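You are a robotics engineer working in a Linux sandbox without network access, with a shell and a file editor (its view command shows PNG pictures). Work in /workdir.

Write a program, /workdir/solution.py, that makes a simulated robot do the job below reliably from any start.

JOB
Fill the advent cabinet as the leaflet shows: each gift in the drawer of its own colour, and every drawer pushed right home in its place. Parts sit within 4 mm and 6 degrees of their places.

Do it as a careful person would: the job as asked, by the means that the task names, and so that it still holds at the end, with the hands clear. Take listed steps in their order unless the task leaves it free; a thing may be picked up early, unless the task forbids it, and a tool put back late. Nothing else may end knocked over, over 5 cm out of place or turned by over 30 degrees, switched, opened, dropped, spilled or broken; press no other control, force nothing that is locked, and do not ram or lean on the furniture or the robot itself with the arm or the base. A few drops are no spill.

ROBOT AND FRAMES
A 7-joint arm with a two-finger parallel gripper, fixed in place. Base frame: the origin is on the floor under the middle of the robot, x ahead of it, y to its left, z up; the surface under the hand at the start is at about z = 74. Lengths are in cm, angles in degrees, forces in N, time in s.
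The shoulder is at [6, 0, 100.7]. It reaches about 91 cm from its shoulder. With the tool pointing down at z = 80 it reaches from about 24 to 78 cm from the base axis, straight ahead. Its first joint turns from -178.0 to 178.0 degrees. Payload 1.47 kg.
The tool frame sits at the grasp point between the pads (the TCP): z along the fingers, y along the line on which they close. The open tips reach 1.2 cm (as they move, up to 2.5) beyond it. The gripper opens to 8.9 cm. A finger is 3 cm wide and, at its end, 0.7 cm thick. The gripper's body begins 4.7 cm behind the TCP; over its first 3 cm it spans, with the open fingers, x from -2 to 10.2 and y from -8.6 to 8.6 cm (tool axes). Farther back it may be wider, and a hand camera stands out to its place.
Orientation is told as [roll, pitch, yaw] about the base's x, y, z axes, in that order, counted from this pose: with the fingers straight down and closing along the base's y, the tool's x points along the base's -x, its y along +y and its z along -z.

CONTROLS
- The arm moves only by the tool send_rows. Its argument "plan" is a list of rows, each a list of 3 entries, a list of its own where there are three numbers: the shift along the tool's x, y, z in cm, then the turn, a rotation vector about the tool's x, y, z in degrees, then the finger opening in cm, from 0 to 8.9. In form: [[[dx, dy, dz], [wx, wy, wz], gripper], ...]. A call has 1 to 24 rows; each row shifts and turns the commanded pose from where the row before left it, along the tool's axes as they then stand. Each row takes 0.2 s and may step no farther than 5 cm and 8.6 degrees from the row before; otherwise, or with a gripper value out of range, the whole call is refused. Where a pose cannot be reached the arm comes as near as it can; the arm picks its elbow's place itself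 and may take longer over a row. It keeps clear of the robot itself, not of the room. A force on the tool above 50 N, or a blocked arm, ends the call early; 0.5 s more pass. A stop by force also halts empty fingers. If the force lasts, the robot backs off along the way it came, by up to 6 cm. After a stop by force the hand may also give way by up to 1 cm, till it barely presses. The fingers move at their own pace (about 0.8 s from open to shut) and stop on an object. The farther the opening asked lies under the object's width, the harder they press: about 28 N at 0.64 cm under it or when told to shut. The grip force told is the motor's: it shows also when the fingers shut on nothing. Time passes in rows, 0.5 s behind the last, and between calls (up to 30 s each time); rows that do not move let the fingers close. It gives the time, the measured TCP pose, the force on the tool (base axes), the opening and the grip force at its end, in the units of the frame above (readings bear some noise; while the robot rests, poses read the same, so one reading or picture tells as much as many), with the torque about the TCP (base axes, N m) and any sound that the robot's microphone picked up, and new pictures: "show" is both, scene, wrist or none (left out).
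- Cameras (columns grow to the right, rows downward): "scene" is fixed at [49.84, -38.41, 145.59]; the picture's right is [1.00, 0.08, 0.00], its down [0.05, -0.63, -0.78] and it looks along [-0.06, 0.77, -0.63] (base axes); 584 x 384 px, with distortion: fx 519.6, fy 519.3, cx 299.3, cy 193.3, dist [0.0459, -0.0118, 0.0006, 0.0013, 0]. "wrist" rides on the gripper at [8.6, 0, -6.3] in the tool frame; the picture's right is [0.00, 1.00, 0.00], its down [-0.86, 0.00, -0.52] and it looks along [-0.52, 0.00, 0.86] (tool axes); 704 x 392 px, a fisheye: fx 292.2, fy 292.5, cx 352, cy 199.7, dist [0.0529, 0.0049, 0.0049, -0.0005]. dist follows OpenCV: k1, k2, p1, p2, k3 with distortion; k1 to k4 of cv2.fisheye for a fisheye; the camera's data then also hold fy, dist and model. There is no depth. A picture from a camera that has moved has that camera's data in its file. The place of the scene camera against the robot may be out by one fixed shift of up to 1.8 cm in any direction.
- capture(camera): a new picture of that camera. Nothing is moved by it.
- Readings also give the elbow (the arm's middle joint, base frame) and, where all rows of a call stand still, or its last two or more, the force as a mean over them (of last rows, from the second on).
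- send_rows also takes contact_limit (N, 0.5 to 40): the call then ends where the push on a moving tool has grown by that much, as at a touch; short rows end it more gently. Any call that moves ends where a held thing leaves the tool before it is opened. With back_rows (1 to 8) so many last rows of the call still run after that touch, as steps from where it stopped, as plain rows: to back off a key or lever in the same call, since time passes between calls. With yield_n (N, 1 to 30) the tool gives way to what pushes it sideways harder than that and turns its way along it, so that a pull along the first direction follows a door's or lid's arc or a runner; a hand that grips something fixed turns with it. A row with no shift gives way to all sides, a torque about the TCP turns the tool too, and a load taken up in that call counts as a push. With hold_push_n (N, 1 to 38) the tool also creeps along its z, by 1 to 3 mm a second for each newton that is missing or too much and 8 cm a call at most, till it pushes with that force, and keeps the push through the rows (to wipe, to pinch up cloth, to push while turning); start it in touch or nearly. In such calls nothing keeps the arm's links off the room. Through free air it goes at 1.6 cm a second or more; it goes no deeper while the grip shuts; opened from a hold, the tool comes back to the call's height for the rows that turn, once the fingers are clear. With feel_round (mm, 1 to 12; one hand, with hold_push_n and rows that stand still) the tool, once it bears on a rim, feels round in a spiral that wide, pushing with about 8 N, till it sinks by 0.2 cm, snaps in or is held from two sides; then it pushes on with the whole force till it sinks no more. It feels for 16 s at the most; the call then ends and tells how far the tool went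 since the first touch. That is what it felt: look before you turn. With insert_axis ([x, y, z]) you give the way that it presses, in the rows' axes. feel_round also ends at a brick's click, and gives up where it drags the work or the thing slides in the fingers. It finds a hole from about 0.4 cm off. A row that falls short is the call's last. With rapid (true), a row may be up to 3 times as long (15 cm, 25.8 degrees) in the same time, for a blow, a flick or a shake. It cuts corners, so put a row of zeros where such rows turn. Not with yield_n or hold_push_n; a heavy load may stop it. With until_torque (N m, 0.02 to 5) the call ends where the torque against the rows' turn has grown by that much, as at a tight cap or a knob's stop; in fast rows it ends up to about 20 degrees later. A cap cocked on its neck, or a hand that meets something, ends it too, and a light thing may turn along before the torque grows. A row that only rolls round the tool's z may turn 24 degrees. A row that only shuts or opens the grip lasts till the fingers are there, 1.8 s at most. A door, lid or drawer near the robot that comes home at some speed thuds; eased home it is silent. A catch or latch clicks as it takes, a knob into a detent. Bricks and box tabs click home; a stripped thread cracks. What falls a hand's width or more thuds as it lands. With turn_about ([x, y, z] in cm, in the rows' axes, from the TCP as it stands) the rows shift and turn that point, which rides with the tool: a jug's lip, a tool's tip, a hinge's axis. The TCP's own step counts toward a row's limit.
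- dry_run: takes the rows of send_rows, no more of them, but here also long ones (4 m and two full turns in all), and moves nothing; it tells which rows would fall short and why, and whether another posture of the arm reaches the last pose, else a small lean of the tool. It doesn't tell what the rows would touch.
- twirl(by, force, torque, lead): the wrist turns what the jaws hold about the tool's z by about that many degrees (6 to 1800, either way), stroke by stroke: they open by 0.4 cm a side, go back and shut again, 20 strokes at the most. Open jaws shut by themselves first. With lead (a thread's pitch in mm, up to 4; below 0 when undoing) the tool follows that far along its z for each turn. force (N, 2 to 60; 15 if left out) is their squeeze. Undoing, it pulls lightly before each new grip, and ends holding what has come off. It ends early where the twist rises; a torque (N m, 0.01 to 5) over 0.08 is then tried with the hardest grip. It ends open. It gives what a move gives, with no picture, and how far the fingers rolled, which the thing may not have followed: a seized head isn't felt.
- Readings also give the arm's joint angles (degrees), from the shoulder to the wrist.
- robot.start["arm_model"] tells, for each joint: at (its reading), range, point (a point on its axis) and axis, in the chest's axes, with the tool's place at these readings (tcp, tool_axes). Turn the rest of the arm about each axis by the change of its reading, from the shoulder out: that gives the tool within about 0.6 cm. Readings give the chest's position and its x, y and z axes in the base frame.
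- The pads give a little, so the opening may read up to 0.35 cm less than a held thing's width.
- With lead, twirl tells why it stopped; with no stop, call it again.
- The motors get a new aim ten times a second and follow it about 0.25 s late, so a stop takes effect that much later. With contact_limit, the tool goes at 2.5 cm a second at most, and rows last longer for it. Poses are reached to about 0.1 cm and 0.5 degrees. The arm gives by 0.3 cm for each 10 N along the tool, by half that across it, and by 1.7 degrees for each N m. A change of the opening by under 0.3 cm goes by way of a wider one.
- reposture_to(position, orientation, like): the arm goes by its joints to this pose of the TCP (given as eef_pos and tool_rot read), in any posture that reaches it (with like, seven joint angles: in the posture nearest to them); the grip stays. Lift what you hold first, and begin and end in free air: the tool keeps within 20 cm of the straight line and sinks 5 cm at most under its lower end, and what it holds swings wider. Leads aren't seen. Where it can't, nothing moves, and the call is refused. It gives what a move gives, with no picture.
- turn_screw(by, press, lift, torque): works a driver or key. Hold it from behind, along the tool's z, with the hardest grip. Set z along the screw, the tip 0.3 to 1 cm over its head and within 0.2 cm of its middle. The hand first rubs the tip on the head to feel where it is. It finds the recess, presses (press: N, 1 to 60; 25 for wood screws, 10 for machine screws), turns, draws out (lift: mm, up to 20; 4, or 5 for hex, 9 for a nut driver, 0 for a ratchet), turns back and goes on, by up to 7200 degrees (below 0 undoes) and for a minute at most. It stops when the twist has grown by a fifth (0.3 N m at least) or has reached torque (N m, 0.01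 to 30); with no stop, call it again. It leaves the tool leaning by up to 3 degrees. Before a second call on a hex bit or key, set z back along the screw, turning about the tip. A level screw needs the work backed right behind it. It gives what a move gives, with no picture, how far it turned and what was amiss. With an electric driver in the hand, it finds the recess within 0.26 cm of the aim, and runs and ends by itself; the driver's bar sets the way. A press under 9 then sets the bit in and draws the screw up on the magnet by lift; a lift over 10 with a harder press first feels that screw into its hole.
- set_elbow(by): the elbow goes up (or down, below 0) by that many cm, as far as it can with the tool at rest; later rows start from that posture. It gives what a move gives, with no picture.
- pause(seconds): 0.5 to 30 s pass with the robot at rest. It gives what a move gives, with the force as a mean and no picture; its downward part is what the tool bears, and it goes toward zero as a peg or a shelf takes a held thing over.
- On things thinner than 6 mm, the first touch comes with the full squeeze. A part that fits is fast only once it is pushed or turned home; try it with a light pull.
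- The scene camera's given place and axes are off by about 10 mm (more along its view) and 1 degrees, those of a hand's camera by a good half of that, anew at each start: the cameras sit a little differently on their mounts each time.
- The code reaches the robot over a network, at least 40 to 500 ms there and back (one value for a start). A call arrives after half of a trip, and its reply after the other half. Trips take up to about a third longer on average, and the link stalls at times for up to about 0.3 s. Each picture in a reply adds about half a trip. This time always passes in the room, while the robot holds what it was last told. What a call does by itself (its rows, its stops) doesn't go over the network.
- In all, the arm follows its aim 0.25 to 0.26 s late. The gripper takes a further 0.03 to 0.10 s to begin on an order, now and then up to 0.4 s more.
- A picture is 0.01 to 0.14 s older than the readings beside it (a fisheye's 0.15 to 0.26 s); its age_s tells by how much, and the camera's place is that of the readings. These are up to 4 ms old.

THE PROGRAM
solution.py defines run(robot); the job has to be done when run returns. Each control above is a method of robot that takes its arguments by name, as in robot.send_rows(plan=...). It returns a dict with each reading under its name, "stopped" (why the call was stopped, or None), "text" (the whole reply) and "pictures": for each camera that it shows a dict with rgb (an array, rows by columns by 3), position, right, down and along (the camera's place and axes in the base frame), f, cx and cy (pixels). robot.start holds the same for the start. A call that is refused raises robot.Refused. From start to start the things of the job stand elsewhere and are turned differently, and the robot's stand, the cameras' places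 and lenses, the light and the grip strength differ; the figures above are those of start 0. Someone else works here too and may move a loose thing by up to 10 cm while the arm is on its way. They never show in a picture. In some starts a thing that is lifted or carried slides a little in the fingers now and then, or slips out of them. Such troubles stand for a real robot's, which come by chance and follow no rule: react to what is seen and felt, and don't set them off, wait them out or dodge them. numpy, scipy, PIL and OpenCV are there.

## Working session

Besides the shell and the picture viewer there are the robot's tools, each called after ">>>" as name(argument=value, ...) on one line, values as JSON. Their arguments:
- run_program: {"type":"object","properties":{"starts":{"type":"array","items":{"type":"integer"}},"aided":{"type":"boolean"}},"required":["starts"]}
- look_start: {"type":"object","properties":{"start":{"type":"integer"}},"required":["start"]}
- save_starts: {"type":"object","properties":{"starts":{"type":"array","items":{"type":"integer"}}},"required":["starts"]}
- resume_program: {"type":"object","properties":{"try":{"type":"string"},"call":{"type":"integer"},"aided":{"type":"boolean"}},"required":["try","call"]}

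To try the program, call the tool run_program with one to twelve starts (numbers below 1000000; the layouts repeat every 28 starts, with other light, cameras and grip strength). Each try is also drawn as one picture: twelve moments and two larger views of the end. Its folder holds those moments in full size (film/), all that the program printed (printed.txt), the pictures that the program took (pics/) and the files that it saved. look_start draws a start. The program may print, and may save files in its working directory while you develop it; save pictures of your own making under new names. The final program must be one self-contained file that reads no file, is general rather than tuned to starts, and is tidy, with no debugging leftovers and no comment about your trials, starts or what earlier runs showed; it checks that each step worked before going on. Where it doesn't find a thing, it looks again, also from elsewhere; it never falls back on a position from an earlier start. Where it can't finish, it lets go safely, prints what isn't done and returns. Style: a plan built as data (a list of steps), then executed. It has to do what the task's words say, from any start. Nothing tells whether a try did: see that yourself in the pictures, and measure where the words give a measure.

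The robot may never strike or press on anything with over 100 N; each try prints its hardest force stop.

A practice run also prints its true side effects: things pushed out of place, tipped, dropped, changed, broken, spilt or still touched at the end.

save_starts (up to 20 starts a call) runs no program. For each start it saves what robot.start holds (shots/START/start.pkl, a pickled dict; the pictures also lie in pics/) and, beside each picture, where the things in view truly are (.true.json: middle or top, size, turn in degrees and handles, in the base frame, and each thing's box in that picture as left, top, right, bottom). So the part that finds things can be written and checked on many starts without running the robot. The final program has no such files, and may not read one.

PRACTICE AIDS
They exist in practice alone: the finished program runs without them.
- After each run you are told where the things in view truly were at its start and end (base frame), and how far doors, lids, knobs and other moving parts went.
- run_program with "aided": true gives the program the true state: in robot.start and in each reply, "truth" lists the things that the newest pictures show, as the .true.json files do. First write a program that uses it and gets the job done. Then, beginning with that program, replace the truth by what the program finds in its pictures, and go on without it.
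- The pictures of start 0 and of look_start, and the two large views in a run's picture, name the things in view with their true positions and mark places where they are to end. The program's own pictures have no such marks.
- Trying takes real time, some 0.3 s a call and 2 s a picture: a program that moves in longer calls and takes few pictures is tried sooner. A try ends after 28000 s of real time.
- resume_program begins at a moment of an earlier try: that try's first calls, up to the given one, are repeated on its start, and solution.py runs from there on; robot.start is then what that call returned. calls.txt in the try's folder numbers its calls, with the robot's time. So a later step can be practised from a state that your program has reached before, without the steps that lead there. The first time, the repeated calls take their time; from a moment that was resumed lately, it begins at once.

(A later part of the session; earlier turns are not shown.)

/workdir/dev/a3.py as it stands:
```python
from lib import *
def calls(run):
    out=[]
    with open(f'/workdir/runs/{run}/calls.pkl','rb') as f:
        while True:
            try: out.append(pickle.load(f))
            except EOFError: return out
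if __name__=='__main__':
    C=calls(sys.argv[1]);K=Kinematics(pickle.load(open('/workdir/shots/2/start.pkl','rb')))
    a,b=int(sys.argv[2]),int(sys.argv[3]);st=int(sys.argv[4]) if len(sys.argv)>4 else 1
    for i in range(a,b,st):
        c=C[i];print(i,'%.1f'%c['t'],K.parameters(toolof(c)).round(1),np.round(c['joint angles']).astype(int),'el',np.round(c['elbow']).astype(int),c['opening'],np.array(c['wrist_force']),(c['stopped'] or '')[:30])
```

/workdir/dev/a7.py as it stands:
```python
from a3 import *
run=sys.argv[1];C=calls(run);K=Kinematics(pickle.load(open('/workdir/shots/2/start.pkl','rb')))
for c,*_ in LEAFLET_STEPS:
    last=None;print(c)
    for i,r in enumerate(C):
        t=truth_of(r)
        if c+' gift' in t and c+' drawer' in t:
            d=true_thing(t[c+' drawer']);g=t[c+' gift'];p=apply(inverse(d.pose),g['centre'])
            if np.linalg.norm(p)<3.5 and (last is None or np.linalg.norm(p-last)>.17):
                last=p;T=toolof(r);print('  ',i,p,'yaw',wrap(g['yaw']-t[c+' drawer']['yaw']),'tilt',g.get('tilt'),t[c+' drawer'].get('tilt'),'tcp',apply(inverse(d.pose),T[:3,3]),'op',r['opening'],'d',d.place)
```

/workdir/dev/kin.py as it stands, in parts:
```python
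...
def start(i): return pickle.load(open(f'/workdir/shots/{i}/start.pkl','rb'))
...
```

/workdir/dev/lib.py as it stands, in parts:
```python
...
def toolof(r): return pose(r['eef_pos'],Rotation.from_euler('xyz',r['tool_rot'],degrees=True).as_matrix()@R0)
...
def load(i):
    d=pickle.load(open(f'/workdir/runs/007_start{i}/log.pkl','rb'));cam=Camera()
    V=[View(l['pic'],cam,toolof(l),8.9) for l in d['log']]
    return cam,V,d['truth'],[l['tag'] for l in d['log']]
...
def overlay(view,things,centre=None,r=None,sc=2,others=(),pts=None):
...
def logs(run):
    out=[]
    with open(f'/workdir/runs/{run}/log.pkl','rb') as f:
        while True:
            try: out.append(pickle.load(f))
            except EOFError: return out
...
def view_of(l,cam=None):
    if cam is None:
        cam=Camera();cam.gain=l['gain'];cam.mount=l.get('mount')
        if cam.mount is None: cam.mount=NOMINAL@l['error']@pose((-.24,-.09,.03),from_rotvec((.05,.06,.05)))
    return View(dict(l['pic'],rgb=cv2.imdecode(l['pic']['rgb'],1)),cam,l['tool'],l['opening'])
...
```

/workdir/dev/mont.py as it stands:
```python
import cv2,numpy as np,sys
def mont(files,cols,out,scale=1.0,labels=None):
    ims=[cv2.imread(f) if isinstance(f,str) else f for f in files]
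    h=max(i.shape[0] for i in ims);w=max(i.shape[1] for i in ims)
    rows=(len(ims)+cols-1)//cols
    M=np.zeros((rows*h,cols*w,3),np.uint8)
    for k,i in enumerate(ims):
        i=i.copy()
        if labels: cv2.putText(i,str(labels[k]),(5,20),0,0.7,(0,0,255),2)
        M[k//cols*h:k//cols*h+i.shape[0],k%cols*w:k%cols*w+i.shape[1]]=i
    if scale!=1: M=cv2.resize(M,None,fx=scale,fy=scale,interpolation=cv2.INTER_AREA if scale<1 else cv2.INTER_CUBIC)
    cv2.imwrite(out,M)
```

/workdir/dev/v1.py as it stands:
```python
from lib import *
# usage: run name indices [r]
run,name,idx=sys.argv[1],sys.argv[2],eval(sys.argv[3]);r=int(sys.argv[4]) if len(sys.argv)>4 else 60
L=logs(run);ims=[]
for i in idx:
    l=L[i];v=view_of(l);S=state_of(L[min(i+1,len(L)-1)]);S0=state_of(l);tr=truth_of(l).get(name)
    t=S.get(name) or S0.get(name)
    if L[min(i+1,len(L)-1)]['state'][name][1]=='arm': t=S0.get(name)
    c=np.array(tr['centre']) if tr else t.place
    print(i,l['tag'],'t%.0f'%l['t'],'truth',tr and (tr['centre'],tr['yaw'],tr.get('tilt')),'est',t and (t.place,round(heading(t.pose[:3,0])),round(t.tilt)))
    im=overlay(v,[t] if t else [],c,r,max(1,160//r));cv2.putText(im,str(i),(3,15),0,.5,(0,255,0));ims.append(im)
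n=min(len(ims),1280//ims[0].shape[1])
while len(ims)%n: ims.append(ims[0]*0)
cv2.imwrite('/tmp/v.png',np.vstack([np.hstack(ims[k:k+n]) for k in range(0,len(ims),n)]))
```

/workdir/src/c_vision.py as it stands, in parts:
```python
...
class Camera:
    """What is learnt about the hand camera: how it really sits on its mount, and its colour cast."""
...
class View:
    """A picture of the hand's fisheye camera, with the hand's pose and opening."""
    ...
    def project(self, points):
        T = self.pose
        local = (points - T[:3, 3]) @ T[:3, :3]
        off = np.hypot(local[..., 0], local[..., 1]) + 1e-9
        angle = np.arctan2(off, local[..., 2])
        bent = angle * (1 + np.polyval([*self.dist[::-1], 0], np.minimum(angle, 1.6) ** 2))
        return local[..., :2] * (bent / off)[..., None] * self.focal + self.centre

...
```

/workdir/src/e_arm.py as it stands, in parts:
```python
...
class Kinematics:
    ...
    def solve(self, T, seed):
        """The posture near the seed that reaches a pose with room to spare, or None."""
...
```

View /workdir/runs/017_start12/film.png

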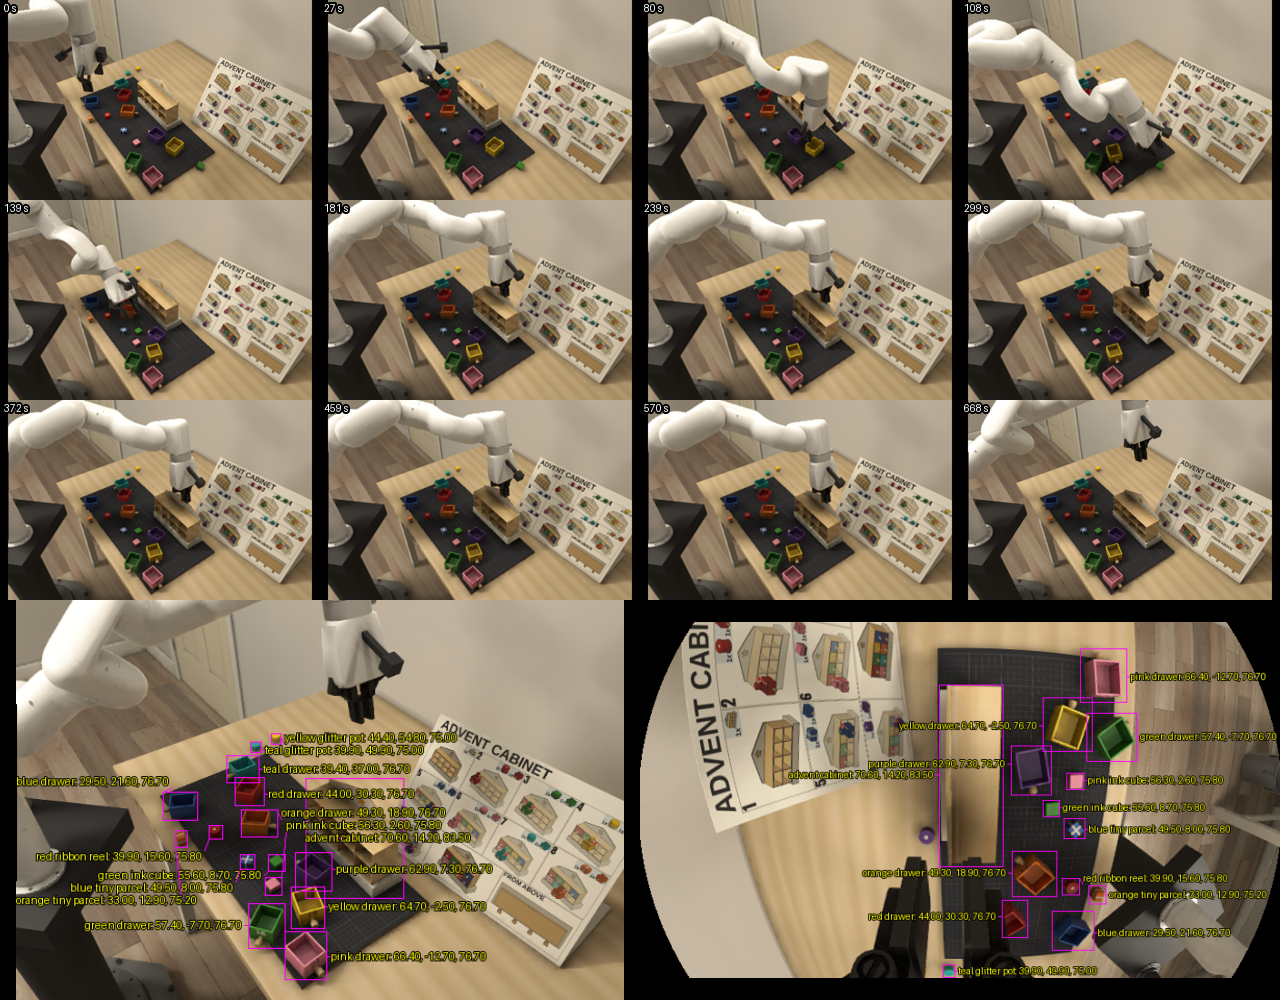

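```bash
cd /workdir && grep -v "seat\|cab \[" runs/017_start3/printed.txt | cut -c1-190 | head -90
```

```text
find the things
    [5 c14] reposture
    [6 c15] cam [ 8.69 -0.09 -7.32] [-24.17 -24.34  87.45] missing [] odd [('cabinet', 3), ('teal drawer', 14), ('yellow gift', 28), ('teal gift', 90)]
stand the cabinet on the board
    [7 c23] picked red gift op 2.56 of 2.63 [ 49.  57.  80.   0.  -0. -58.]
    [7 c25] t89 row 11: touch  F [ 1.  -0.3  0. ] q  feel_down
    [7 c27] set down [21.64 42.3  75.8 ]
    [8 c35] picked cabinet op 0.41 of 0.40 [66. 64. 92.  1.  3. -9.]
    [8 c39] set down [31.14 48.08 74.9 ]
put the red gift into its drawer
    [10 c49] picked red gift op 2.56 of 2.60 [45. 69. 80.  0. -0. 25.]
    [11 c51] load red gift 0.03 0.0 [-0.15  0.06  2.73]
centre the red gift
slide the red drawer into its cell
    [13 c63] picked red drawer op 4.78 of 4.80 [ 58.  80.  80. -17. -24. -35.]
    [14 c65] load red drawer 0.10 3.7 [2.45 0.07 2.89]
    [14 c68] cell True [-1.62 -1.21 -0.7 ] q [ 67.  12.   4. 128. -38.  20.  60.]
push the red drawer home
    [14 c74] t202 row 8: touch  F [-0.6  0.2  0.5] q  push_home
    [15 c76] home red drawer True -0.05 0.90
put the green gift into its drawer
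    [17 c85] picked green drawer op 4.8 of 4.80 [33. 46. 80. -0. -0.  1.]
    [17 c87] t235 row 12: touch  F [-0.2  0.9 -0.1] q  feel_down
    [17 c89] set down [21.07 41.33 76.7 ]
    [18 c98] picked green gift op 2.39 of 2.40 [ 66.  75.  80. -14.   6.  69.]
    [18 c102] set down [12.83 59.17 75.8 ]
    [19 c108] picked green gift op 2.38 of 2.40 [60. 83. 80.  0.  0. -0.]
    [20 c110] find green drawer [21.   41.27 76.7 ] tilt 0 [0.68 0.13 0.02 0.99]
    [20 c110] load green gift 0.13 0.0 [ 0.01 -0.    2.68]
centre the green gift
    [21 c120] t313 row 9: touch  F [0.4 0.1 1.1] q  feel_down
slide the green drawer into its cell
    [23 c131] picked green drawer op 4.78 of 4.80 [ 41.  67.  80.  21. -22.  43.]
    [24 c134] load green drawer 0.06 3.7 [2.4  0.06 2.9 ]
    [24 c137] cell True [ 0.21 -0.92  0.2 ] q [-57. -14. 126. 136.   1.  12.  26.]
push the green drawer home
    [24 c143] t365 row 9: touch  F [-0.6 -0.5  0.3] q  push_home
    [25 c145] home green drawer True -0.06 0.95
put the yellow gift into its drawer
    [25 c148] reposture
    [27 c155] picked yellow drawer op 4.8 of 4.80 [ 54.  34.  80.  -0.  -0. -31.]
    [27 c157] t398 row 12: touch  F [0.7 0.5 0.3] q  feel_down
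    [27 c159] set down [48.52 29.12 76.7 ]
    [29 c164] find yellow gift [19.28 27.87 75.43] tilt 26 [ 0.95 -0.47  0.03  2.  ]
    [29 c166] reposture
    [29 c169] picked yellow gift op 2.46 of 2.52 [ 31.  66.  80. -12.  -0.   2.]
    [29 c171] t434 row 12: touch  F [0.8 0.4 0.2] q  feel_down
    [29 c173] set down [27.38 40.62 75.9 ]
    [30 c179] picked yellow gift op 2.45 of 2.52 [46. 62. 80.  0.  0. 77.]
    [31 c182] load yellow gift 0.00 0.0 [-0.03  0.07  2.82]
centre the yellow gift
    [32 c192] t485 row 9: touch  F [-0.2  0.2  0.4] q  feel_down
slide the yellow drawer into its cell
    [34 c203] picked yellow drawer op 4.81 of 4.80 [ 49.  32.  80.  20. -22.  43.]
    [35 c206] load yellow drawer 0.03 3.2 [2.34 0.05 2.9 ]
    [35 c210] cell True [ 0.43 -1.98 -0.6 ] q [-59. -11. 122. 141.   1.   8.  19.]
push the yellow drawer home
    [35 c216] t535 row 10: touch  F [-0.8  0.3  0.9] q  push_home
    [36 c218] home yellow drawer True -0.05 0.95
put the blue gift into its drawer
    [36 c222] reposture
    [37 c227] picked blue drawer op 4.81 of 4.80 [73. 99. 80. 13. -7. 61.]
    [37 c229] t569 row 12: touch  F [-0.5  0.2  0.2] q  feel_down
    [37 c231] set down [13.96 60.65 76.7 ]
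    [38 c234] find blue gift [14.77 47.07 75.81] tilt 0 [0.75 0.2  0.05 1.  ]
    [38 c238] picked blue gift op 2.21 of 2.20 [48. 79. 80. -0. -0.  9.]
    [39 c240] load blue gift 0.12 0.0 [-0.17  0.01  2.55]
centre the blue gift
    [39 c247] reposture
    [40 c248] find blue drawer [13.92 60.62 76.7 ] tilt 0 [0.8  0.33 0.   1.  ]
slide the blue drawer into its cell
    [41 c254] picked blue drawer op 4.79 of 4.80 [ 58.  85.  80. -20. -22. -42.]
    [42 c257] load blue drawer 0.04 2.2 [2.41 0.06 3.09]
    [42 c261] cell True [-0.78 -0.21 -1.6 ] q [ 64.   3. -12. 144. -26.   6.  32.]
push the blue drawer home
    [42 c267] t655 row 9: touch  F [ 0.1 -0.5 -0.4] q  push_home
    [43 c269] home blue drawer True -0.07 0.95
put the pink gift into its drawer
    [43 c272] reposture
    [44 c277] picked pink drawer op 4.8 of 4.80 [39. 30. 80. -0.  0. 15.]
    [44 c279] t681 row 12: touch  F [ 0.3  0.4 -0.1] q  feel_down
    [44 c281] set down [43.95 24.55 76.7 ]
    [45 c288] picked pink gift op 2.42 of 2.40 [39. 59. 80.  0.  0. 13.]
    [46 c290] load pink gift 0.14 0.0 [0.   0.   2.53]
centre the pink gift
    [47 c301] t729 row 10: touch  F [-0.7  0.   1.1] q  feel_down
    [48 c309] t745 row 9: touch  F [ 0.3 -0.3  0.3] q  feel_down
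slide the pink drawer into its cell
    [50 c321] picked pink drawer op 4.8 of 4.80 [ 42.  30.  80.  20. -22.  43.]
    [51 c324] load pink drawer 0.03 3.0 [2.4  0.04 2.86]
```

```bash
cd /workdir && sed -n '/slide the pink/,$p' runs/017_start3/printed.txt | cut -c1-210 | head -32; cd dev; python a3.py 017_start3 340 358 | cut -c1-200 | head -20; python a7.py 017_start3 | cut -c1-150 | head -50
```

```text
slide the pink drawer into its cell
    [50 c316] seat pink gift [0.03 0.2 ] 1 sc 0.95
    [50 c321] picked pink drawer op 4.8 of 4.80 [ 42.  30.  80.  20. -22.  43.]
    [51 c324] cab [-0.03  0.  ] -0.18 sup 0.83
    [51 c324] load pink drawer 0.03 3.0 [2.4  0.04 2.86]
    [51 c324] seat pink gift [0.07 0.13] 2 sc 0.91
    [51 c328] cell True [ 0.14 -0.99 -0.1 ] q [-63. -24. 138. 132.   6.   7.  30.]
push the pink drawer home
    [51 c334] t799 row 11: touch  F [-0.1 -0.4  0.2] q  push_home
    [52 c336] cab [-0.    0.05] -0.29 sup 0.83
    [52 c336] home pink drawer True -0.07 0.90
put the teal gift into its drawer
  it found no way there; nothing moved
    [52 c341] reposture
put the teal gift into its drawer
    [55 c347] find teal drawer [ 7.31 69.22 76.56] tilt 14 [0.95 0.18 0.   1.79]
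    [55 c351] picked teal drawer op 4.79 of 4.80 [ 69.  89.  80. -18. -27. -11.]
    [55 c353] t847 row 12: touch  F [-0.6  0.3  0.3] q  feel_down
    [55 c355] set down [12.31 62.3  76.7 ]
    [55 c357] t857  [('out of reach', "row 9 (row 9: the arm would meet the robot's body; short by 1.7 cm and 2.0 degre")] F [ 0.   0.  -0.3] q [ 32.  16.  92. 149. -89.  70. 143.] travel
  the arm was stopped on its way
    [55 c358] t858  [('out of reach', "row 1 (row 1: the arm would meet the robot's body; short by 2.0 cm and 0.0 degre")] F [-0.2  0.1  0.2] q [ 28.  17.  96. 149. -88.  70. 142.] travel
  the arm was stopped on its way
    [55 c359] t859  [('out of reach', "row 1 (row 1: the arm would meet the robot's body; short by 2.5 cm and 0.0 degre")] F [ 0.3 -1.2 -0.4] q [ 28.  17.  96. 149. -88.  70. 142.] travel
  the arm was stopped on its way
    [55 c360] t861  [('out of reach', "row 1 (row 1: the arm would meet the robot's body; short by 2.4 cm and 0.0 degre")] F [-0.2  0.7 -0.3] q [ 28.  17.  96. 149. -88.  70. 142.] travel
  the arm was stopped on its way
    [55 c361] t862  [('out of reach', "row 1 (row 1: the arm would meet the robot's body; short by 2.4 cm and 0.0 degre")] F [-0.2  0.6  1.2] q [ 28.  17.  96. 149. -88.  70. 142.] travel
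  the arm was stopped on its way
    [55 c362] t863  [('out of reach', "row 1 (row 1: the arm would meet the robot's body; short by 2.6 cm and 0.0 degre")] F [-0.1  0.7  0.3] q [ 28.  17.  96. 149. -88.  70. 142.] travel
  the arm was stopped on its way
    [55 c363] t864  [('out of reach', "row 1 (row 1: the arm would meet the robot's body; short by 2.5 cm and 0.0 degre")] F [-1.2 -0.3 -0.3] q [ 28.  17.  96. 149. -88.  70. 142.] travel
340 814.0 [ 63.8  89.8  99.1   0.  -24.8  -0.4] [-60 -18 146 103  16  38 -10] el [  2  13 127] 8.89 [-0.7 -0.3 -0.8] 
341 817.9 [ 63.8  89.9  99.1   0.1 -24.7  -0.5] [ 90  15   0 103   0  37   0] el [  6  12 128] 8.89 [-0.3 -0.4  0.4] 
342 818.8 [ 63.8  89.8  99.1   0.  -24.7  -0.6] [ 90  15   0 103   0  37   0] el [  6  12 128] 8.89 [ 0.3  0.3 -0.1] 
343 821.6 [ 63.8  89.8  99.1   0.  -24.7  -0.6] [ 90  15   0 103   0  37   0] el [  6  12 128] 6.5 [ 0.  -0.6  0. ] 
344 824.5 [ 67.4  90.3  85.7 -18.5 -26.5 -11.6] [106  33 -14 100 -30  25  42] el [  2  20 122] 6.5 [-0.4 -0.1 -0.5] 
345 825.4 [ 67.4  90.3  85.7 -18.5 -26.4 -11.5] [106  33 -14 100 -30  25  42] el [  2  20 122] 6.5 [-0.6  0.2 -0.4] 
346 827.6 [ 66.5  86.2  88.7 -16.6 -27.8  -7.4] [100  28 -13 104 -29  24  36] el [  4  18 124] 6.5 [ 1.1 -1.   0.7] 
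347 828.5 [ 66.5  86.2  88.7 -16.6 -27.7  -7.4] [100  28 -13 104 -29  24  36] el [  4  18 124] 6.5 [-0.5  0.  -0.2] 
348 833.0 [ 67.3  90.2  85.6 -18.5 -26.5 -11.4] [105  33 -14 101 -32  25  43] el [  2  20 122] 6.5 [ 0.7  1.4 -0.1] 
349 837.5 [ 69.   89.3  78.7 -17.7 -26.5 -10.6] [103  44 -14  96 -32  19  45] el [  1  24 118] 6.5 [-1.1 -0.1  0.2] 
350 839.6 [ 69.1  89.4  78.7 -17.7 -26.5 -10.6] [103  44 -14  95 -32  19  45] el [  1  24 118] 4.79 [-0.7  0.3  0.5] 
351 840.9 [ 69.1  89.4  80.5 -17.7 -26.4 -10.7] [103  42 -13  96 -32  21  43] el [  2  23 119] 4.79 [ 0.1  1.2 -0.2] 
352 843.5 [ 61.2  85.3  82.7 -24.1 -27.9 -41.1] [124  32 -38 116 -35  15  83] el [ -2  18 123] 4.79 [-1.3 -0.4 -0.4] 
353 846.9 [ 62.2  84.5  78.9 -23.7 -28.3 -40.2] [121  39 -37 114 -34  10  84] el [ -3  20 121] 4.79 [-0.6  0.3  0.3] stopped in row 12: the force o
354 848.4 [ 62.2  84.5  78.9 -23.7 -28.3 -40.2] [121  39 -37 114 -34  10  84] el [ -3  20 121] 6.47 [-0.6  0.   0.1] 
355 850.0 [ 60.4  86.   85.7 -24.7 -27.4 -41.6] [126  27 -38 118 -36  19  82] el [ -1  16 125] 6.47 [-0.2 -0.6 -0.7] 
356 852.4 [ 60.4  86.   85.7 -24.7 -27.4 -41.6] [126  27 -38 118 -36  19  82] el [ -2  16 125] 4.22 [0.3 0.  0.3] 
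357 856.8 [ 40.9  99.   85.8 -45.6 -33.1 -53.2] [ 32  16  92 149 -89  70 143] el [ 10   9 129] 4.22 [ 0.   0.  -0.3] 
red
   53 [-0.07  0.02  1.  ] yaw 143.0 tilt 1 0 tcp [-0.09 -0.    3.72] op 2.56 d [18.04 59.74 76.7 ]
   54 [ 0.    0.23 -0.5 ] yaw 147.0 tilt 0 0 tcp [-0.07  0.03  3.76] op 3.04 d [18.04 59.74 76.7 ]
   74 [-0.14  0.09 -0.5 ] yaw 146.0 tilt 0 0 tcp [ 0.03 -5.37  1.68] op 2.09 d [27.64 55.74 84.5 ]
green
   112 [-0.01 -0.05  0.9 ] yaw -180.0 tilt 0 0 tcp [-0.16 -0.02  3.66] op 2.38 d [21.09 41.35 76.7 ]
   113 [-0.33 -0.35 -0.5 ] yaw 172.0 tilt 0 0 tcp [-0.15 -0.03  3.67] op 2.92 d [21.09 41.35 76.7 ]
   121 [-0.1  -0.01 -0.5 ] yaw 178.0 tilt 0 0 tcp [0.24 0.14 2.81] op 0.0 d [21.09 41.35 76.7 ]
   143 [-0.14 -0.19 -0.5 ] yaw 178.0 tilt 0 0 tcp [-0.06 -5.38  1.61] op 2.12 d [31.44 51.94 84.5 ]
yellow
   184 [0.13 0.17 0.8 ] yaw 166.0 tilt 0 0 tcp [0.07 0.13 3.66] op 2.45 d [48.43 29.27 76.7 ]
   185 [-0.38  0.14 -0.4 ] yaw 170.0 tilt 0 0 tcp [0.08 0.12 3.66] op 2.93 d [48.43 29.27 76.7 ]
   193 [ 0.01  0.24 -0.4 ] yaw 170.0 tilt 0 0 tcp [ 0.28 -0.03  3.02] op 0.0 d [48.43 29.27 76.7 ]
   204 [-0.08  0.04 -0.4 ] yaw 171.0 tilt 0 0 tcp [ 0.03 -3.57  1.4 ] op 4.81 d [34.84 39.52 90.3 ]
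blue
   242 [0.04 0.02 1.1 ] yaw 0.0 tilt 2 0 tcp [-0.    0.05  3.72] op 2.21 d [13.96 60.71 76.7 ]
   243 [-0.03  0.09 -0.5 ] yaw -3.0 tilt 0 0 tcp [-0.01  0.05  3.75] op 2.7 d [13.96 60.71 76.7 ]
pink
   293 [-0.04 -0.08  1.1 ] yaw 0.0 tilt 0 0 tcp [-0.13 -0.05  3.75] op 2.42 d [43.96 24.46 76.7 ]
   294 [-0.11 -0.2  -0.5 ] yaw 3.0 tilt 0 0 tcp [-0.13 -0.05  3.76] op 2.94 d [43.96 24.46 76.7 ]
   302 [-0.17 -0.01 -0.5 ] yaw 0.0 tilt 0 0 tcp [ 0.09 -0.04  2.83] op 0.0 d [43.96 24.46 76.7 ]
   310 [ 0.09  0.17 -0.5 ] yaw 1.0 tilt 0 0 tcp [ 0.16 -0.06  2.8 ] op 0.02 d [43.96 24.46 76.7 ]
   328 [ 0.07  0.02 -0.6 ] yaw 1.0 tilt 3 3 tcp [ 0.02 -3.55  1.39] op 4.8 d [26.14 54.24 80.5 ]
   329 [ 0.09  0.16 -0.5 ] yaw 1.0 tilt 0 0 tcp [-0.02 -3.41  1.59] op 5.65 d [26.03 54.15 80.3 ]
teal
orange
purple
```

```bash
cd /workdir && grep -v "seat\|cab \[\|home \|feel_down\|push_home\|set down" runs/017_start10/printed.txt | cut -c1-190 | uniq | head -90; cd dev;  python a3.py 017_start10 379 392 | cut -c1-200 | head -20
```

```text
find the things
    [5 c15] reposture
    [6 c16] cam [ 8.17 -0.21 -6.07] [-24.13 -24.04  88.07] missing [] odd [('green drawer', 11), ('blue drawer', 16), ('green gift', 90), ('yellow gift', 27)]
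stand the cabinet on the board
put the red gift into its drawer
    [7 c25] picked red drawer op 5.61 of 5.60 [56. 54. 81. -0.  0. 81.]
    [7 c32] reposture
    [8 c38] picked red gift op 2.56 of 2.60 [46. 82. 79.  0.  0. 67.]
    [9 c41] load red gift 0.05 0.0 [-0.12  0.03  2.63]
centre the red gift
  the red drawer can't be gripped as it lies
centre the red gift
    [12 c59] picked red drawer op 4.81 of 4.80 [57. 59. 80. -0. -0. 40.]
slide the red drawer into its cell
    [15 c79] picked red drawer op 4.81 of 4.80 [ 55.  57.  80.  20. -22.  42.]
    [16 c82] load red drawer 0.04 2.4 [2.41 0.01 2.91]
    [16 c86] cell True [ 0.71 -1.   -2.6 ] q [ 18.  11.  24. 136. -20.   6.  14.]
push the red drawer home
put the green gift into its drawer
    [19 c99] find green drawer [47.54  6.   76.4 ] tilt 10 [0.93 0.4  0.   2.  ]
    [19 c103] picked green drawer op 4.78 of 4.80 [42.  8. 81.  6.  0.  3.]
    [20 c110] find green gift [55.16 -2.75 75.2 ] tilt 90 [ 0.94 -0.41  0.    1.  ]
    [20 c115] picked green gift op 2.39 of 2.40 [  48.   -5.   79.   20.  -22. -138.]
    [21 c126] picked green gift op 2.4 of 2.40 [ 47.  31.  80.   0.  -0. -59.]
    [22 c128] load green gift 0.08 0.0 [-0.09  0.    2.7 ]
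centre the green gift
slide the green drawer into its cell
    [26 c156] picked green drawer op 4.79 of 4.80 [ 43.  15.  80.  21. -22.  43.]
    [27 c158] load green drawer 0.07 2.7 [2.23 0.   2.79]
    [27 c162] cell True [ 1.06 -1.49 -1.2 ] q [ 41.  11.  -1. 134.  18.   8. -23.]
push the green drawer home
put the yellow gift into its drawer
    [29 c178] picked yellow drawer op 4.81 of 4.80 [67. 14. 80. -0. -0. 24.]
    [31 c189] find yellow gift [26.77 27.48 75.42] tilt 26 [ 0.95 -0.47  0.02  2.  ]
    [31 c193] picked yellow gift op 2.45 of 2.52 [ 34.  54.  80. -12.  -4.  19.]
    [32 c203] picked yellow gift op 2.44 of 2.50 [ 56.  58.  80.   0.   0. -36.]
    [33 c205] load yellow gift 0.05 0.0 [-0.03  0.    2.92]
centre the yellow gift
    [34 c220] reposture
slide the yellow drawer into its cell
    [35 c222] reposture
    [36 c227] picked yellow drawer op 4.77 of 4.80 [ 47.  24.  80.  20. -22.  43.]
    [37 c229] load yellow drawer 0.06 3.0 [2.38 0.   2.83]
    [37 c233] cell True [ 0.5   0.21 -0.6 ] q [ 61.  14. -26. 130.  44.  15. -49.]
push the yellow drawer home
put the blue gift into its drawer
    [40 c246] find blue drawer [21.56 48.39 76.57] tilt 16 [0.92 0.4  0.   2.  ]
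    [40 c251] picked blue drawer op 4.8 of 4.80 [51. 72. 80. -0. -0. 62.]
    [40 c259] reposture
    [41 c264] picked blue gift op 2.21 of 2.20 [  43.   43.   80.   -0.   -0. -112.]
    [42 c266] load blue gift 0.06 0.0 [-0.06  0.01  2.67]
centre the blue gift
    [42 c274] reposture
slide the blue drawer into its cell
    [44 c281] picked blue drawer op 4.79 of 4.80 [ 54.  60.  80.  20. -22.  43.]
    [45 c285] load blue drawer 0.15 1.1 [2.35 0.02 3.11]
    [45 c289] cell True [ 0.7 -1.  -2. ] q [ 43.  14. -14. 128.  47.  14. -58.]
push the blue drawer home
put the pink gift into its drawer
    [47 c304] picked pink gift op 2.42 of 2.40 [52. 12. 80.  0.  0. 48.]
    [48 c306] load pink gift 0.11 0.0 [-0.05  0.    2.66]
centre the pink gift
slide the pink drawer into its cell
    [51 c326] picked pink drawer op 4.8 of 4.80 [ 53.   4.  80.  20. -22.  42.]
    [52 c329] load pink drawer 0.04 2.9 [2.43 0.03 2.9 ]
    [52 c332] t779 row 9: touch  F [-0.4 -0.7  0.3] q  try_cell
    [52 c333] cell True [-0.28 -0.14  0.1 ] q [ 53.  17.  -6. 136.  20.   1. -17.]
push the pink drawer home
put the teal gift into its drawer
    [54 c348] picked teal gift op 2.44 of 2.50 [68. 51. 80. -0.  0. -2.]
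    [54 c349] t814 row 10: the held thing left the tool  F [-2.1  0.9 -0.7] q  travel
  the teal gift slipped out of the fingers
    [55 c353] NOT FOUND teal gift 1
    [56 c355] NOT FOUND teal gift 1
    [57 c357] NOT FOUND teal gift 2
    [57 c357] NOT FOUND teal gift 1
    [58 c359] NOT FOUND teal gift 3
    [58 c359] NOT FOUND teal gift 1
    [59 c361] NOT FOUND teal gift 4
    [59 c361] NOT FOUND teal gift 1
    [60 c363] NOT FOUND teal gift 5
    [60 c363] NOT FOUND teal gift 1
    [61 c365] NOT FOUND teal gift 6
    [61 c365] NOT FOUND teal gift 1
    [62 c367] NOT FOUND teal gift 7
    [62 c367] NOT FOUND teal gift 1
    [63 c369] NOT FOUND teal gift 8
    [63 c369] NOT FOUND teal gift 1
    [63 c371] reposture
    [64 c372] NOT FOUND teal gift 9
379 885.6 [ 40.1  30.  103.8  -0.   -0.3  -0.1] [  6 -17  22 121   6  74  -6] el [  2   2 130] 8.88 [-0.3  0.4 -0.4] 
380 889.5 [ 39.9  74.9 103.9  -0.3   0.3   0.1] [ 26 -22  42 120  14  77 -13] el [ -2   0 129] 8.88 [-0.6  0.  -0.4] 
381 891.4 [ 39.9  74.9 104.   -0.2   0.1   0.1] [ 76 -15  -1 121   0  75   0] el [  6  -3 130] 8.88 [0.7 0.9 0.1] 
382 892.3 [ 39.9  74.9 104.   -0.1  -0.    0.1] [ 76 -16  -1 121   0  75   0] el [  6  -3 130] 8.88 [0.2 0.3 0.7] 
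383 897.0 [ 64.2 100.  105.8  -0.1 -24.5  -0.1] [87 14 15 94 -5 48  3] el [  5  12 128] 8.88 [ 0.8 -0.6 -0.5] 
384 897.9 [ 64.1 100.  105.8  -0.1 -24.6  -0.1] [87 14 15 94 -5 48  3] el [  5  12 128] 8.88 [-0.1  0.5  0. ] 
385 903.5 [ 43.8 120.  102.8   0.  -25.1   0.3] [ -6  38 134 138 -41  50  30] el [ 22   2 126] 8.88 [ 1.   0.6 -0.8] 
386 905.2 [ 42.  120.1  99.1  -0.3 -25.   -0.3] [ -8  40 133 145 -45  46  33] el [ 22   1 126] 8.88 [-0.3 -0.1  0.4] 
387 906.3 [ 42.  119.9  99.2   0.4 -24.7   0.2] [ -8  40 133 145 -44  46  32] el [ 23   2 126] 8.88 [ 0.1  0.  -0.4] 
388 907.4 [ 42.  119.9  99.2   0.1 -25.1   0.3] [ -8  40 133 145 -45  46  33] el [ 22   1 125] 8.88 [0.3 0.  0.2] 
389 908.5 [ 42.  119.9  99.2  -0.2 -25.1  -0.1] [ -8  40 134 145 -45  46  33] el [ 22   1 126] 8.88 [0.2 0.  0.1] 
390 919.6 [ 39.5 120.  110.7  -0.2 -25.1  -0.2] [ -8  47 145 132 -37  67  30] el [ 25   0 124] 8.88 [0.4 0.6 0.4] 
391 921.7 [ 38.8 120.  114.   -0.2 -25.1  -0.2] [ -8  47 148 128 -35  72  29] el [ 24   0 124] 8.88 [ 0.7 -0.3  0.3] 
```

```bash
cd /workdir/dev && python v1.py 017_start10 'teal gift' '[54,55,56,57,58,59,60,61,62,63,64,65,68,69]' 50 2>&1 | cut -c1-160 | head -20
```

```text
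54 reach_for>inspect>look t802 truth ([48.1, 53.0, 75.0], -114.0, 0) est (array([48.1 , 53.06, 75.  ]), -4, 0)
55 run>regroup>views_from t821 truth ([49.2, 59.7, 75.0], -24.0, 180) est None
56 regroup>search>views_from t825 truth ([49.2, 59.7, 75.0], -24.0, 180) est None
57 regroup>search>views_from t829 truth ([49.2, 59.7, 75.0], -24.0, 180) est None
58 regroup>search>views_from t834 truth ([49.2, 59.7, 75.0], -24.0, 180) est None
59 regroup>search>views_from t838 truth ([49.2, 59.7, 75.0], -24.0, 180) est None
60 regroup>search>views_from t843 truth ([49.2, 59.7, 75.0], -24.0, 180) est None
61 regroup>search>views_from t848 truth ([49.2, 59.7, 75.0], -24.0, 180) est None
62 regroup>search>views_from t853 truth ([49.2, 59.7, 75.0], -24.0, 180) est None
63 regroup>search>views_from t858 truth ([49.2, 59.7, 75.0], -24.0, 180) est None
64 regroup>search>views_from t864 truth ([49.2, 59.7, 75.0], -24.0, 180) est None
65 regroup>search>views_from t874 truth ([49.2, 59.7, 75.0], -24.0, 180) est None
68 regroup>search>views_from t892 truth ([49.2, 59.7, 75.0], -24.0, 180) est None
69 regroup>search>views_from t898 truth ([49.2, 59.7, 75.0], -24.0, 180) est None
```

View /workdir/runs/017_start10/film.png

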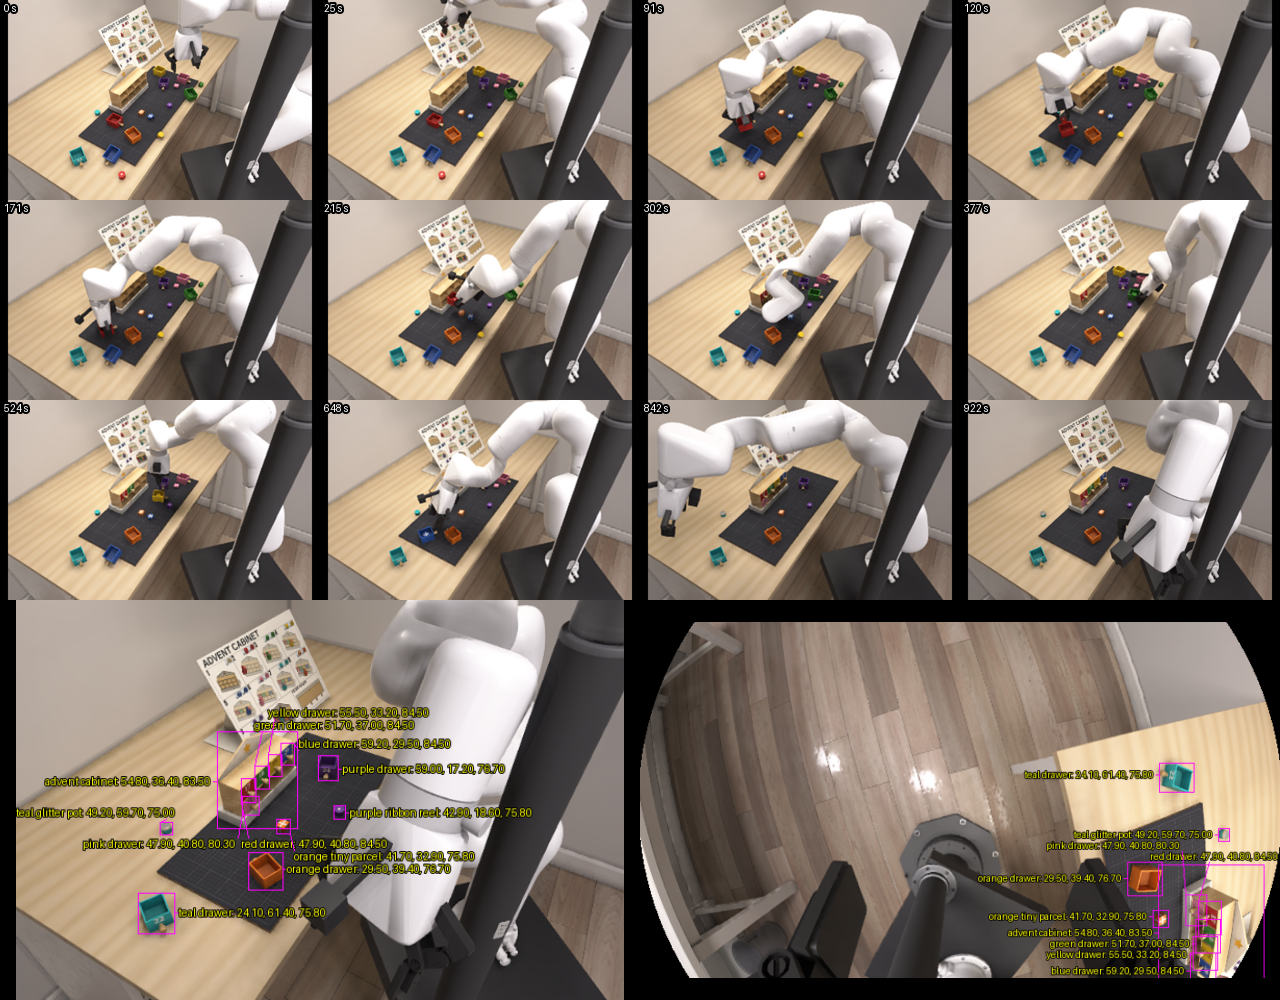

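```bash
cd /workdir/dev && python - <<'E' | head -40
from lib import *
for i in range(28):
    s=pickle.load(open(f'/workdir/shots/{i}/start.pkl','rb'));p=s['pictures']['scene']
    print(i,np.round(p['position']),np.round(p['along'],2),np.round(s['chest position'],1),np.round(s['eef_pos']),np.round(s['joint angles']))
print([k for k in s])
L=logs('017_start10')
cv2.imwrite('/tmp/v.png',np.vstack([np.hstack([cv2.resize(cv2.imdecode(L[k]['pic']['rgb'],1)[:,:,::-1],None,fx=.9,fy=.9) for k in ks]) for ks in ((55,57),(65,67),(68,69))]))
E
```

```text
0 [ 50. -38. 146.] [-0.06  0.77 -0.63] [ -0.    0.  100.7] [ 40.  35. 105.] [  44.    2.    2.  101.   -0.   77. -134.]
1 [ -1.  85. 141.] [ 0.44 -0.69 -0.57] [  0.    0.  100.7] [ 39.   7. 110.] [  72.  -40.  -39.  119.  -24.   94. -142.]
2 [ 36. -38. 155.] [ 0.1   0.71 -0.7 ] [ -0.   -0.  100.7] [ 41.  24. 111.] [  42.  -11.   -7.  106.   -1.   85. -145.]
3 [ 71. -20. 158.] [-0.38  0.58 -0.72] [ -0.   -0.  100.7] [  4.  39. 103.] [ 91. -17.   2. 123.   0.  73. -88.]
4 [ 96. -18. 150.] [-0.44  0.65 -0.61] [  0.    0.  100.7] [ 42.  18. 109.] [  80.  -20.  -44.  111.  -14.   84. -140.]
5 [ 61. -35. 155.] [-0.15  0.73 -0.66] [  0.    0.  100.7] [ 30.  41. 104.] [  59.   -1.    0.  106.    0.   75. -121.]
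6 [ 47. -51. 150.] [ 0.01  0.77 -0.64] [ -0.    0.  100.7] [ 40.  24. 105.] [  46.  -13.   -9.  118.   -2.   75. -142.]
7 [ 53. -27. 167.] [-0.11  0.61 -0.78] [  0.    0.  100.7] [ 19.  36. 110.] [  69.  -17.    0.  113.    0.   84. -110.]
8 [ 48. -51. 151.] [ 0.1   0.77 -0.63] [  0.   -0.  100.7] [ 39.  36. 106.] [  47.    2.    0.   98.    0.   79. -132.]
9 [ 78. -53. 163.] [-0.15  0.7  -0.7 ] [ -0.    0.  100.7] [ 23.  43. 107.] [  66.   -3.    2.  104.    0.   79. -112.]
10 [-33.  43. 154.] [ 0.71 -0.2  -0.68] [  0.    0.  100.7] [ 36.  14. 102.] [  66.  -34.  -33.  133.  -18.   77. -137.]
11 [-79.  50. 168.] [ 0.8  -0.04 -0.6 ] [  0.   -0.  100.7] [ 16.  49. 108.] [  79.    5.    0.   92.    0.   83. -101.]
12 [ 79. -62. 157.] [-0.13  0.74 -0.66] [  0.   -0.  100.7] [ 43.   4. 105.] [  83.  -45.  -54.  122.  -35.   89. -141.]
13 [  9.  62. 173.] [ 0.42 -0.43 -0.8 ] [  0.    0.  100.7] [ 40.   4. 107.] [  80.  -50.  -47.  123.  -34.   95. -138.]
14 [ 55. -19. 163.] [-0.18  0.61 -0.77] [  0.   -0.  100.7] [  9.  47. 113.] [ 84.  -1.   2.  92.   0.  89. -94.]
15 [ 48. -23. 162.] [-0.13  0.66 -0.74] [  0.    0.  100.7] [ -2.  43. 111.] [ 99.  -8.   2. 102.   0.  86. -80.]
16 [ 50. -17. 162.] [-0.23  0.62 -0.75] [ -0.    0.  100.7] [ 16.  47. 104.] [  77.    0.    1.  105.    0.   75. -102.]
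17 [ 35. -43. 144.] [ 0.05  0.85 -0.52] [  0.    0.  100.7] [ 12.  48. 107.] [ 82.   0.   1.  99.   0.  80. -97.]
18 [ 40. -34. 152.] [-0.07  0.77 -0.64] [  0.    0.  100.7] [-10.  40. 106.] [110.  -9.   1. 112.   0.  77. -69.]
19 [ 45. -22. 170.] [-0.04  0.57 -0.82] [ -0.   -0.  100.7] [ 14.  40. 105.] [  79.  -14.    0.  119.    0.   75. -101.]
20 [-24.  82. 147.] [ 0.57 -0.48 -0.67] [ -0.   -0.  100.7] [ 38.  11. 104.] [  70.  -39.  -38.  130.  -23.   83. -138.]
21 [ 99.  14. 165.] [-0.54  0.34 -0.78] [  0.   -0.  100.7] [ 12.  40. 102.] [ 81. -14.   0. 123.   0.  72. -99.]
22 [-78.  44. 156.] [ 0.83 -0.14 -0.53] [ -0.   -0.  100.7] [ 39.   5. 112.] [  78.  -45.  -42.  116.  -28.   99. -139.]
23 [-26.  70. 161.] [ 0.57 -0.29 -0.77] [ -0.    0.  100.7] [ 22.  40. 111.] [  69.   -8.    0.  102.    0.   86. -111.]
24 [ 50. -19. 171.] [ 0.    0.56 -0.83] [ -0.   -0.  100.7] [ 25.  38. 104.] [  64.  -10.    0.  116.    0.   74. -116.]
25 [ 66. -24. 168.] [-0.23  0.59 -0.77] [  0.   -0.  100.7] [ 24.  31. 110.] [  59.  -23.    0.  118.    0.   86. -121.]
26 [-41.  26. 166.] [ 0.66  0.09 -0.75] [  0.   -0.  100.7] [ 37.  12. 109.] [  70.  -36.  -34.  123.  -19.   88. -139.]
27 [ 25. -40. 145.] [ 0.22  0.81 -0.55] [ -0.   -0.  100.7] [ 47.  25. 110.] [  26.    1.    5.   93.   -0.   86. -149.]
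['stopped', 'text', 't', 'eef_pos', 'tool_rot', 'wrist_force', 'ft_torque', 'opening', 'grasp_force', 'joint angles', 'elbow', 'chest position', 'chest axes', 'pictures', 'arm_model']
```

View /tmp/v.png

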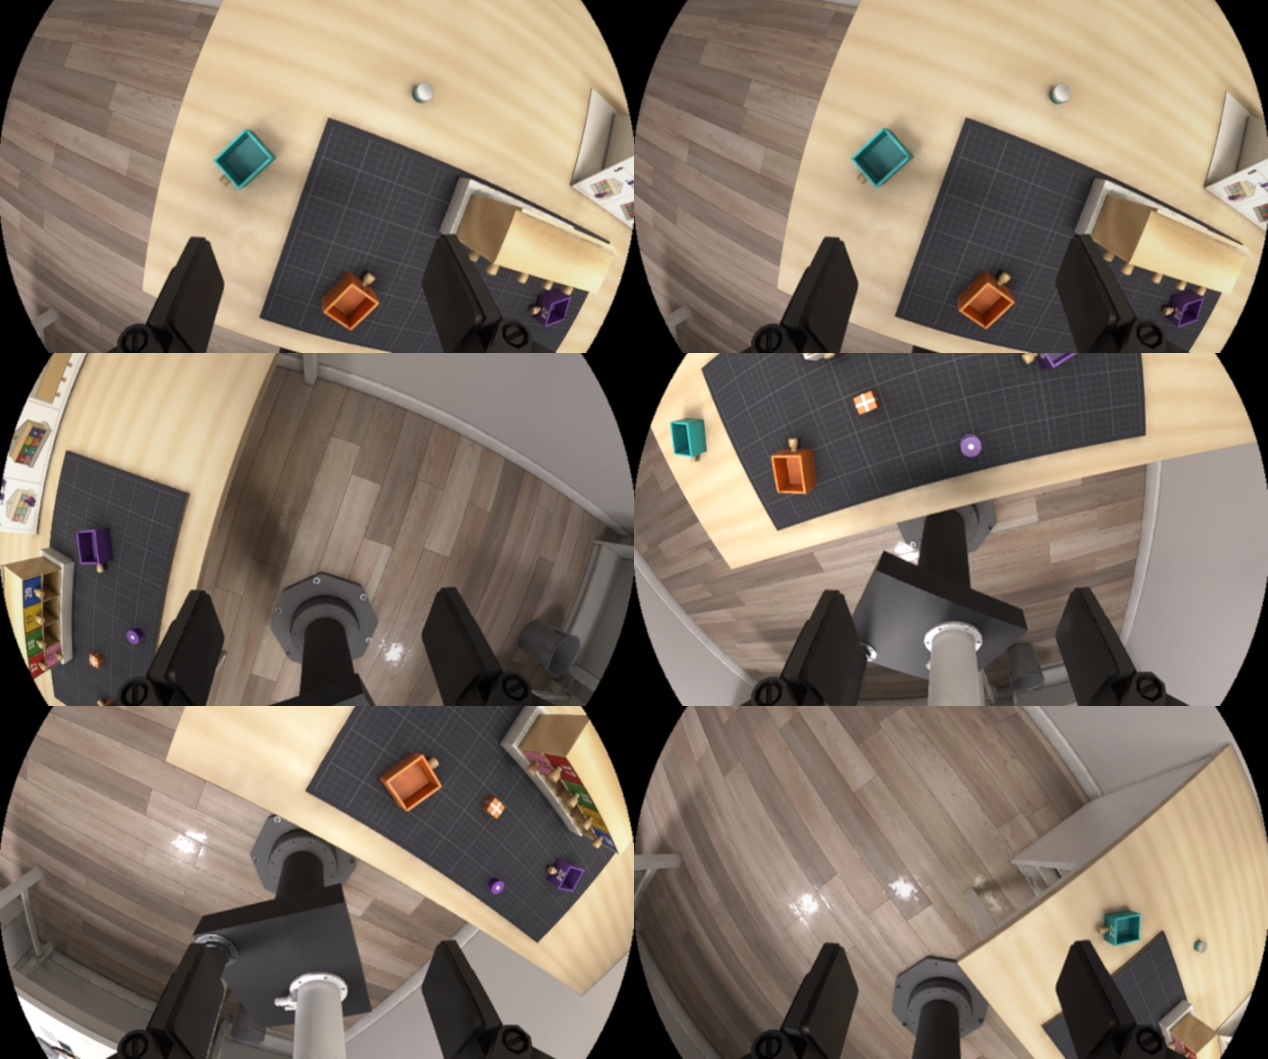

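```bash
cd /workdir/dev && cat > t15.py <<'E'
from lib import *
L=logs('017_start10');ims=[]
def back(v,u,z):
    p=np.array([0,10,z],float)
    for _ in range(20):
        J=np.array([v.project(p+.1*a)-v.project(p) for a in (X,Y)]).T/.1;p[:2]+=np.linalg.solve(J,np.array(u)-v.project(p))*.7
    return p
print(back(view_of(L[68]),(239,265),74),back(view_of(L[67]),(255,333),74),back(view_of(L[68]),(354,316),74.5))
M=np.array(eval(sys.argv[1]))
ring=np.array([[M[0]+M[2]*np.cos(a),M[1]+M[2]*np.sin(a),z] for z in (74,84,94,104,114) for a in np.radians(range(0,360,15))])
V=[view_of(L[68])]
for i in (3,15,18):
    s=pickle.load(open(f'/workdir/shots/{i}/start.pkl','rb'));V.append(View(s['pictures']['wrist'],Camera(),toolof(s),8.9))
ims=[cv2.resize(np.clip(overlay(v,[],sc=1,pts=ring)*1.5,0,255).astype(np.uint8),None,fx=.9,fy=.9) for v in V]
cv2.imwrite('/tmp/v.png',np.vstack([np.hstack(ims[:2]),np.hstack(ims[2:])]))
E
python t15.py '(-12,17,3)' | head
```

```text
[-10.    18.21  74.  ] [-10.84  15.68  74.  ] [ 6.15  0.33 74.5 ]
```

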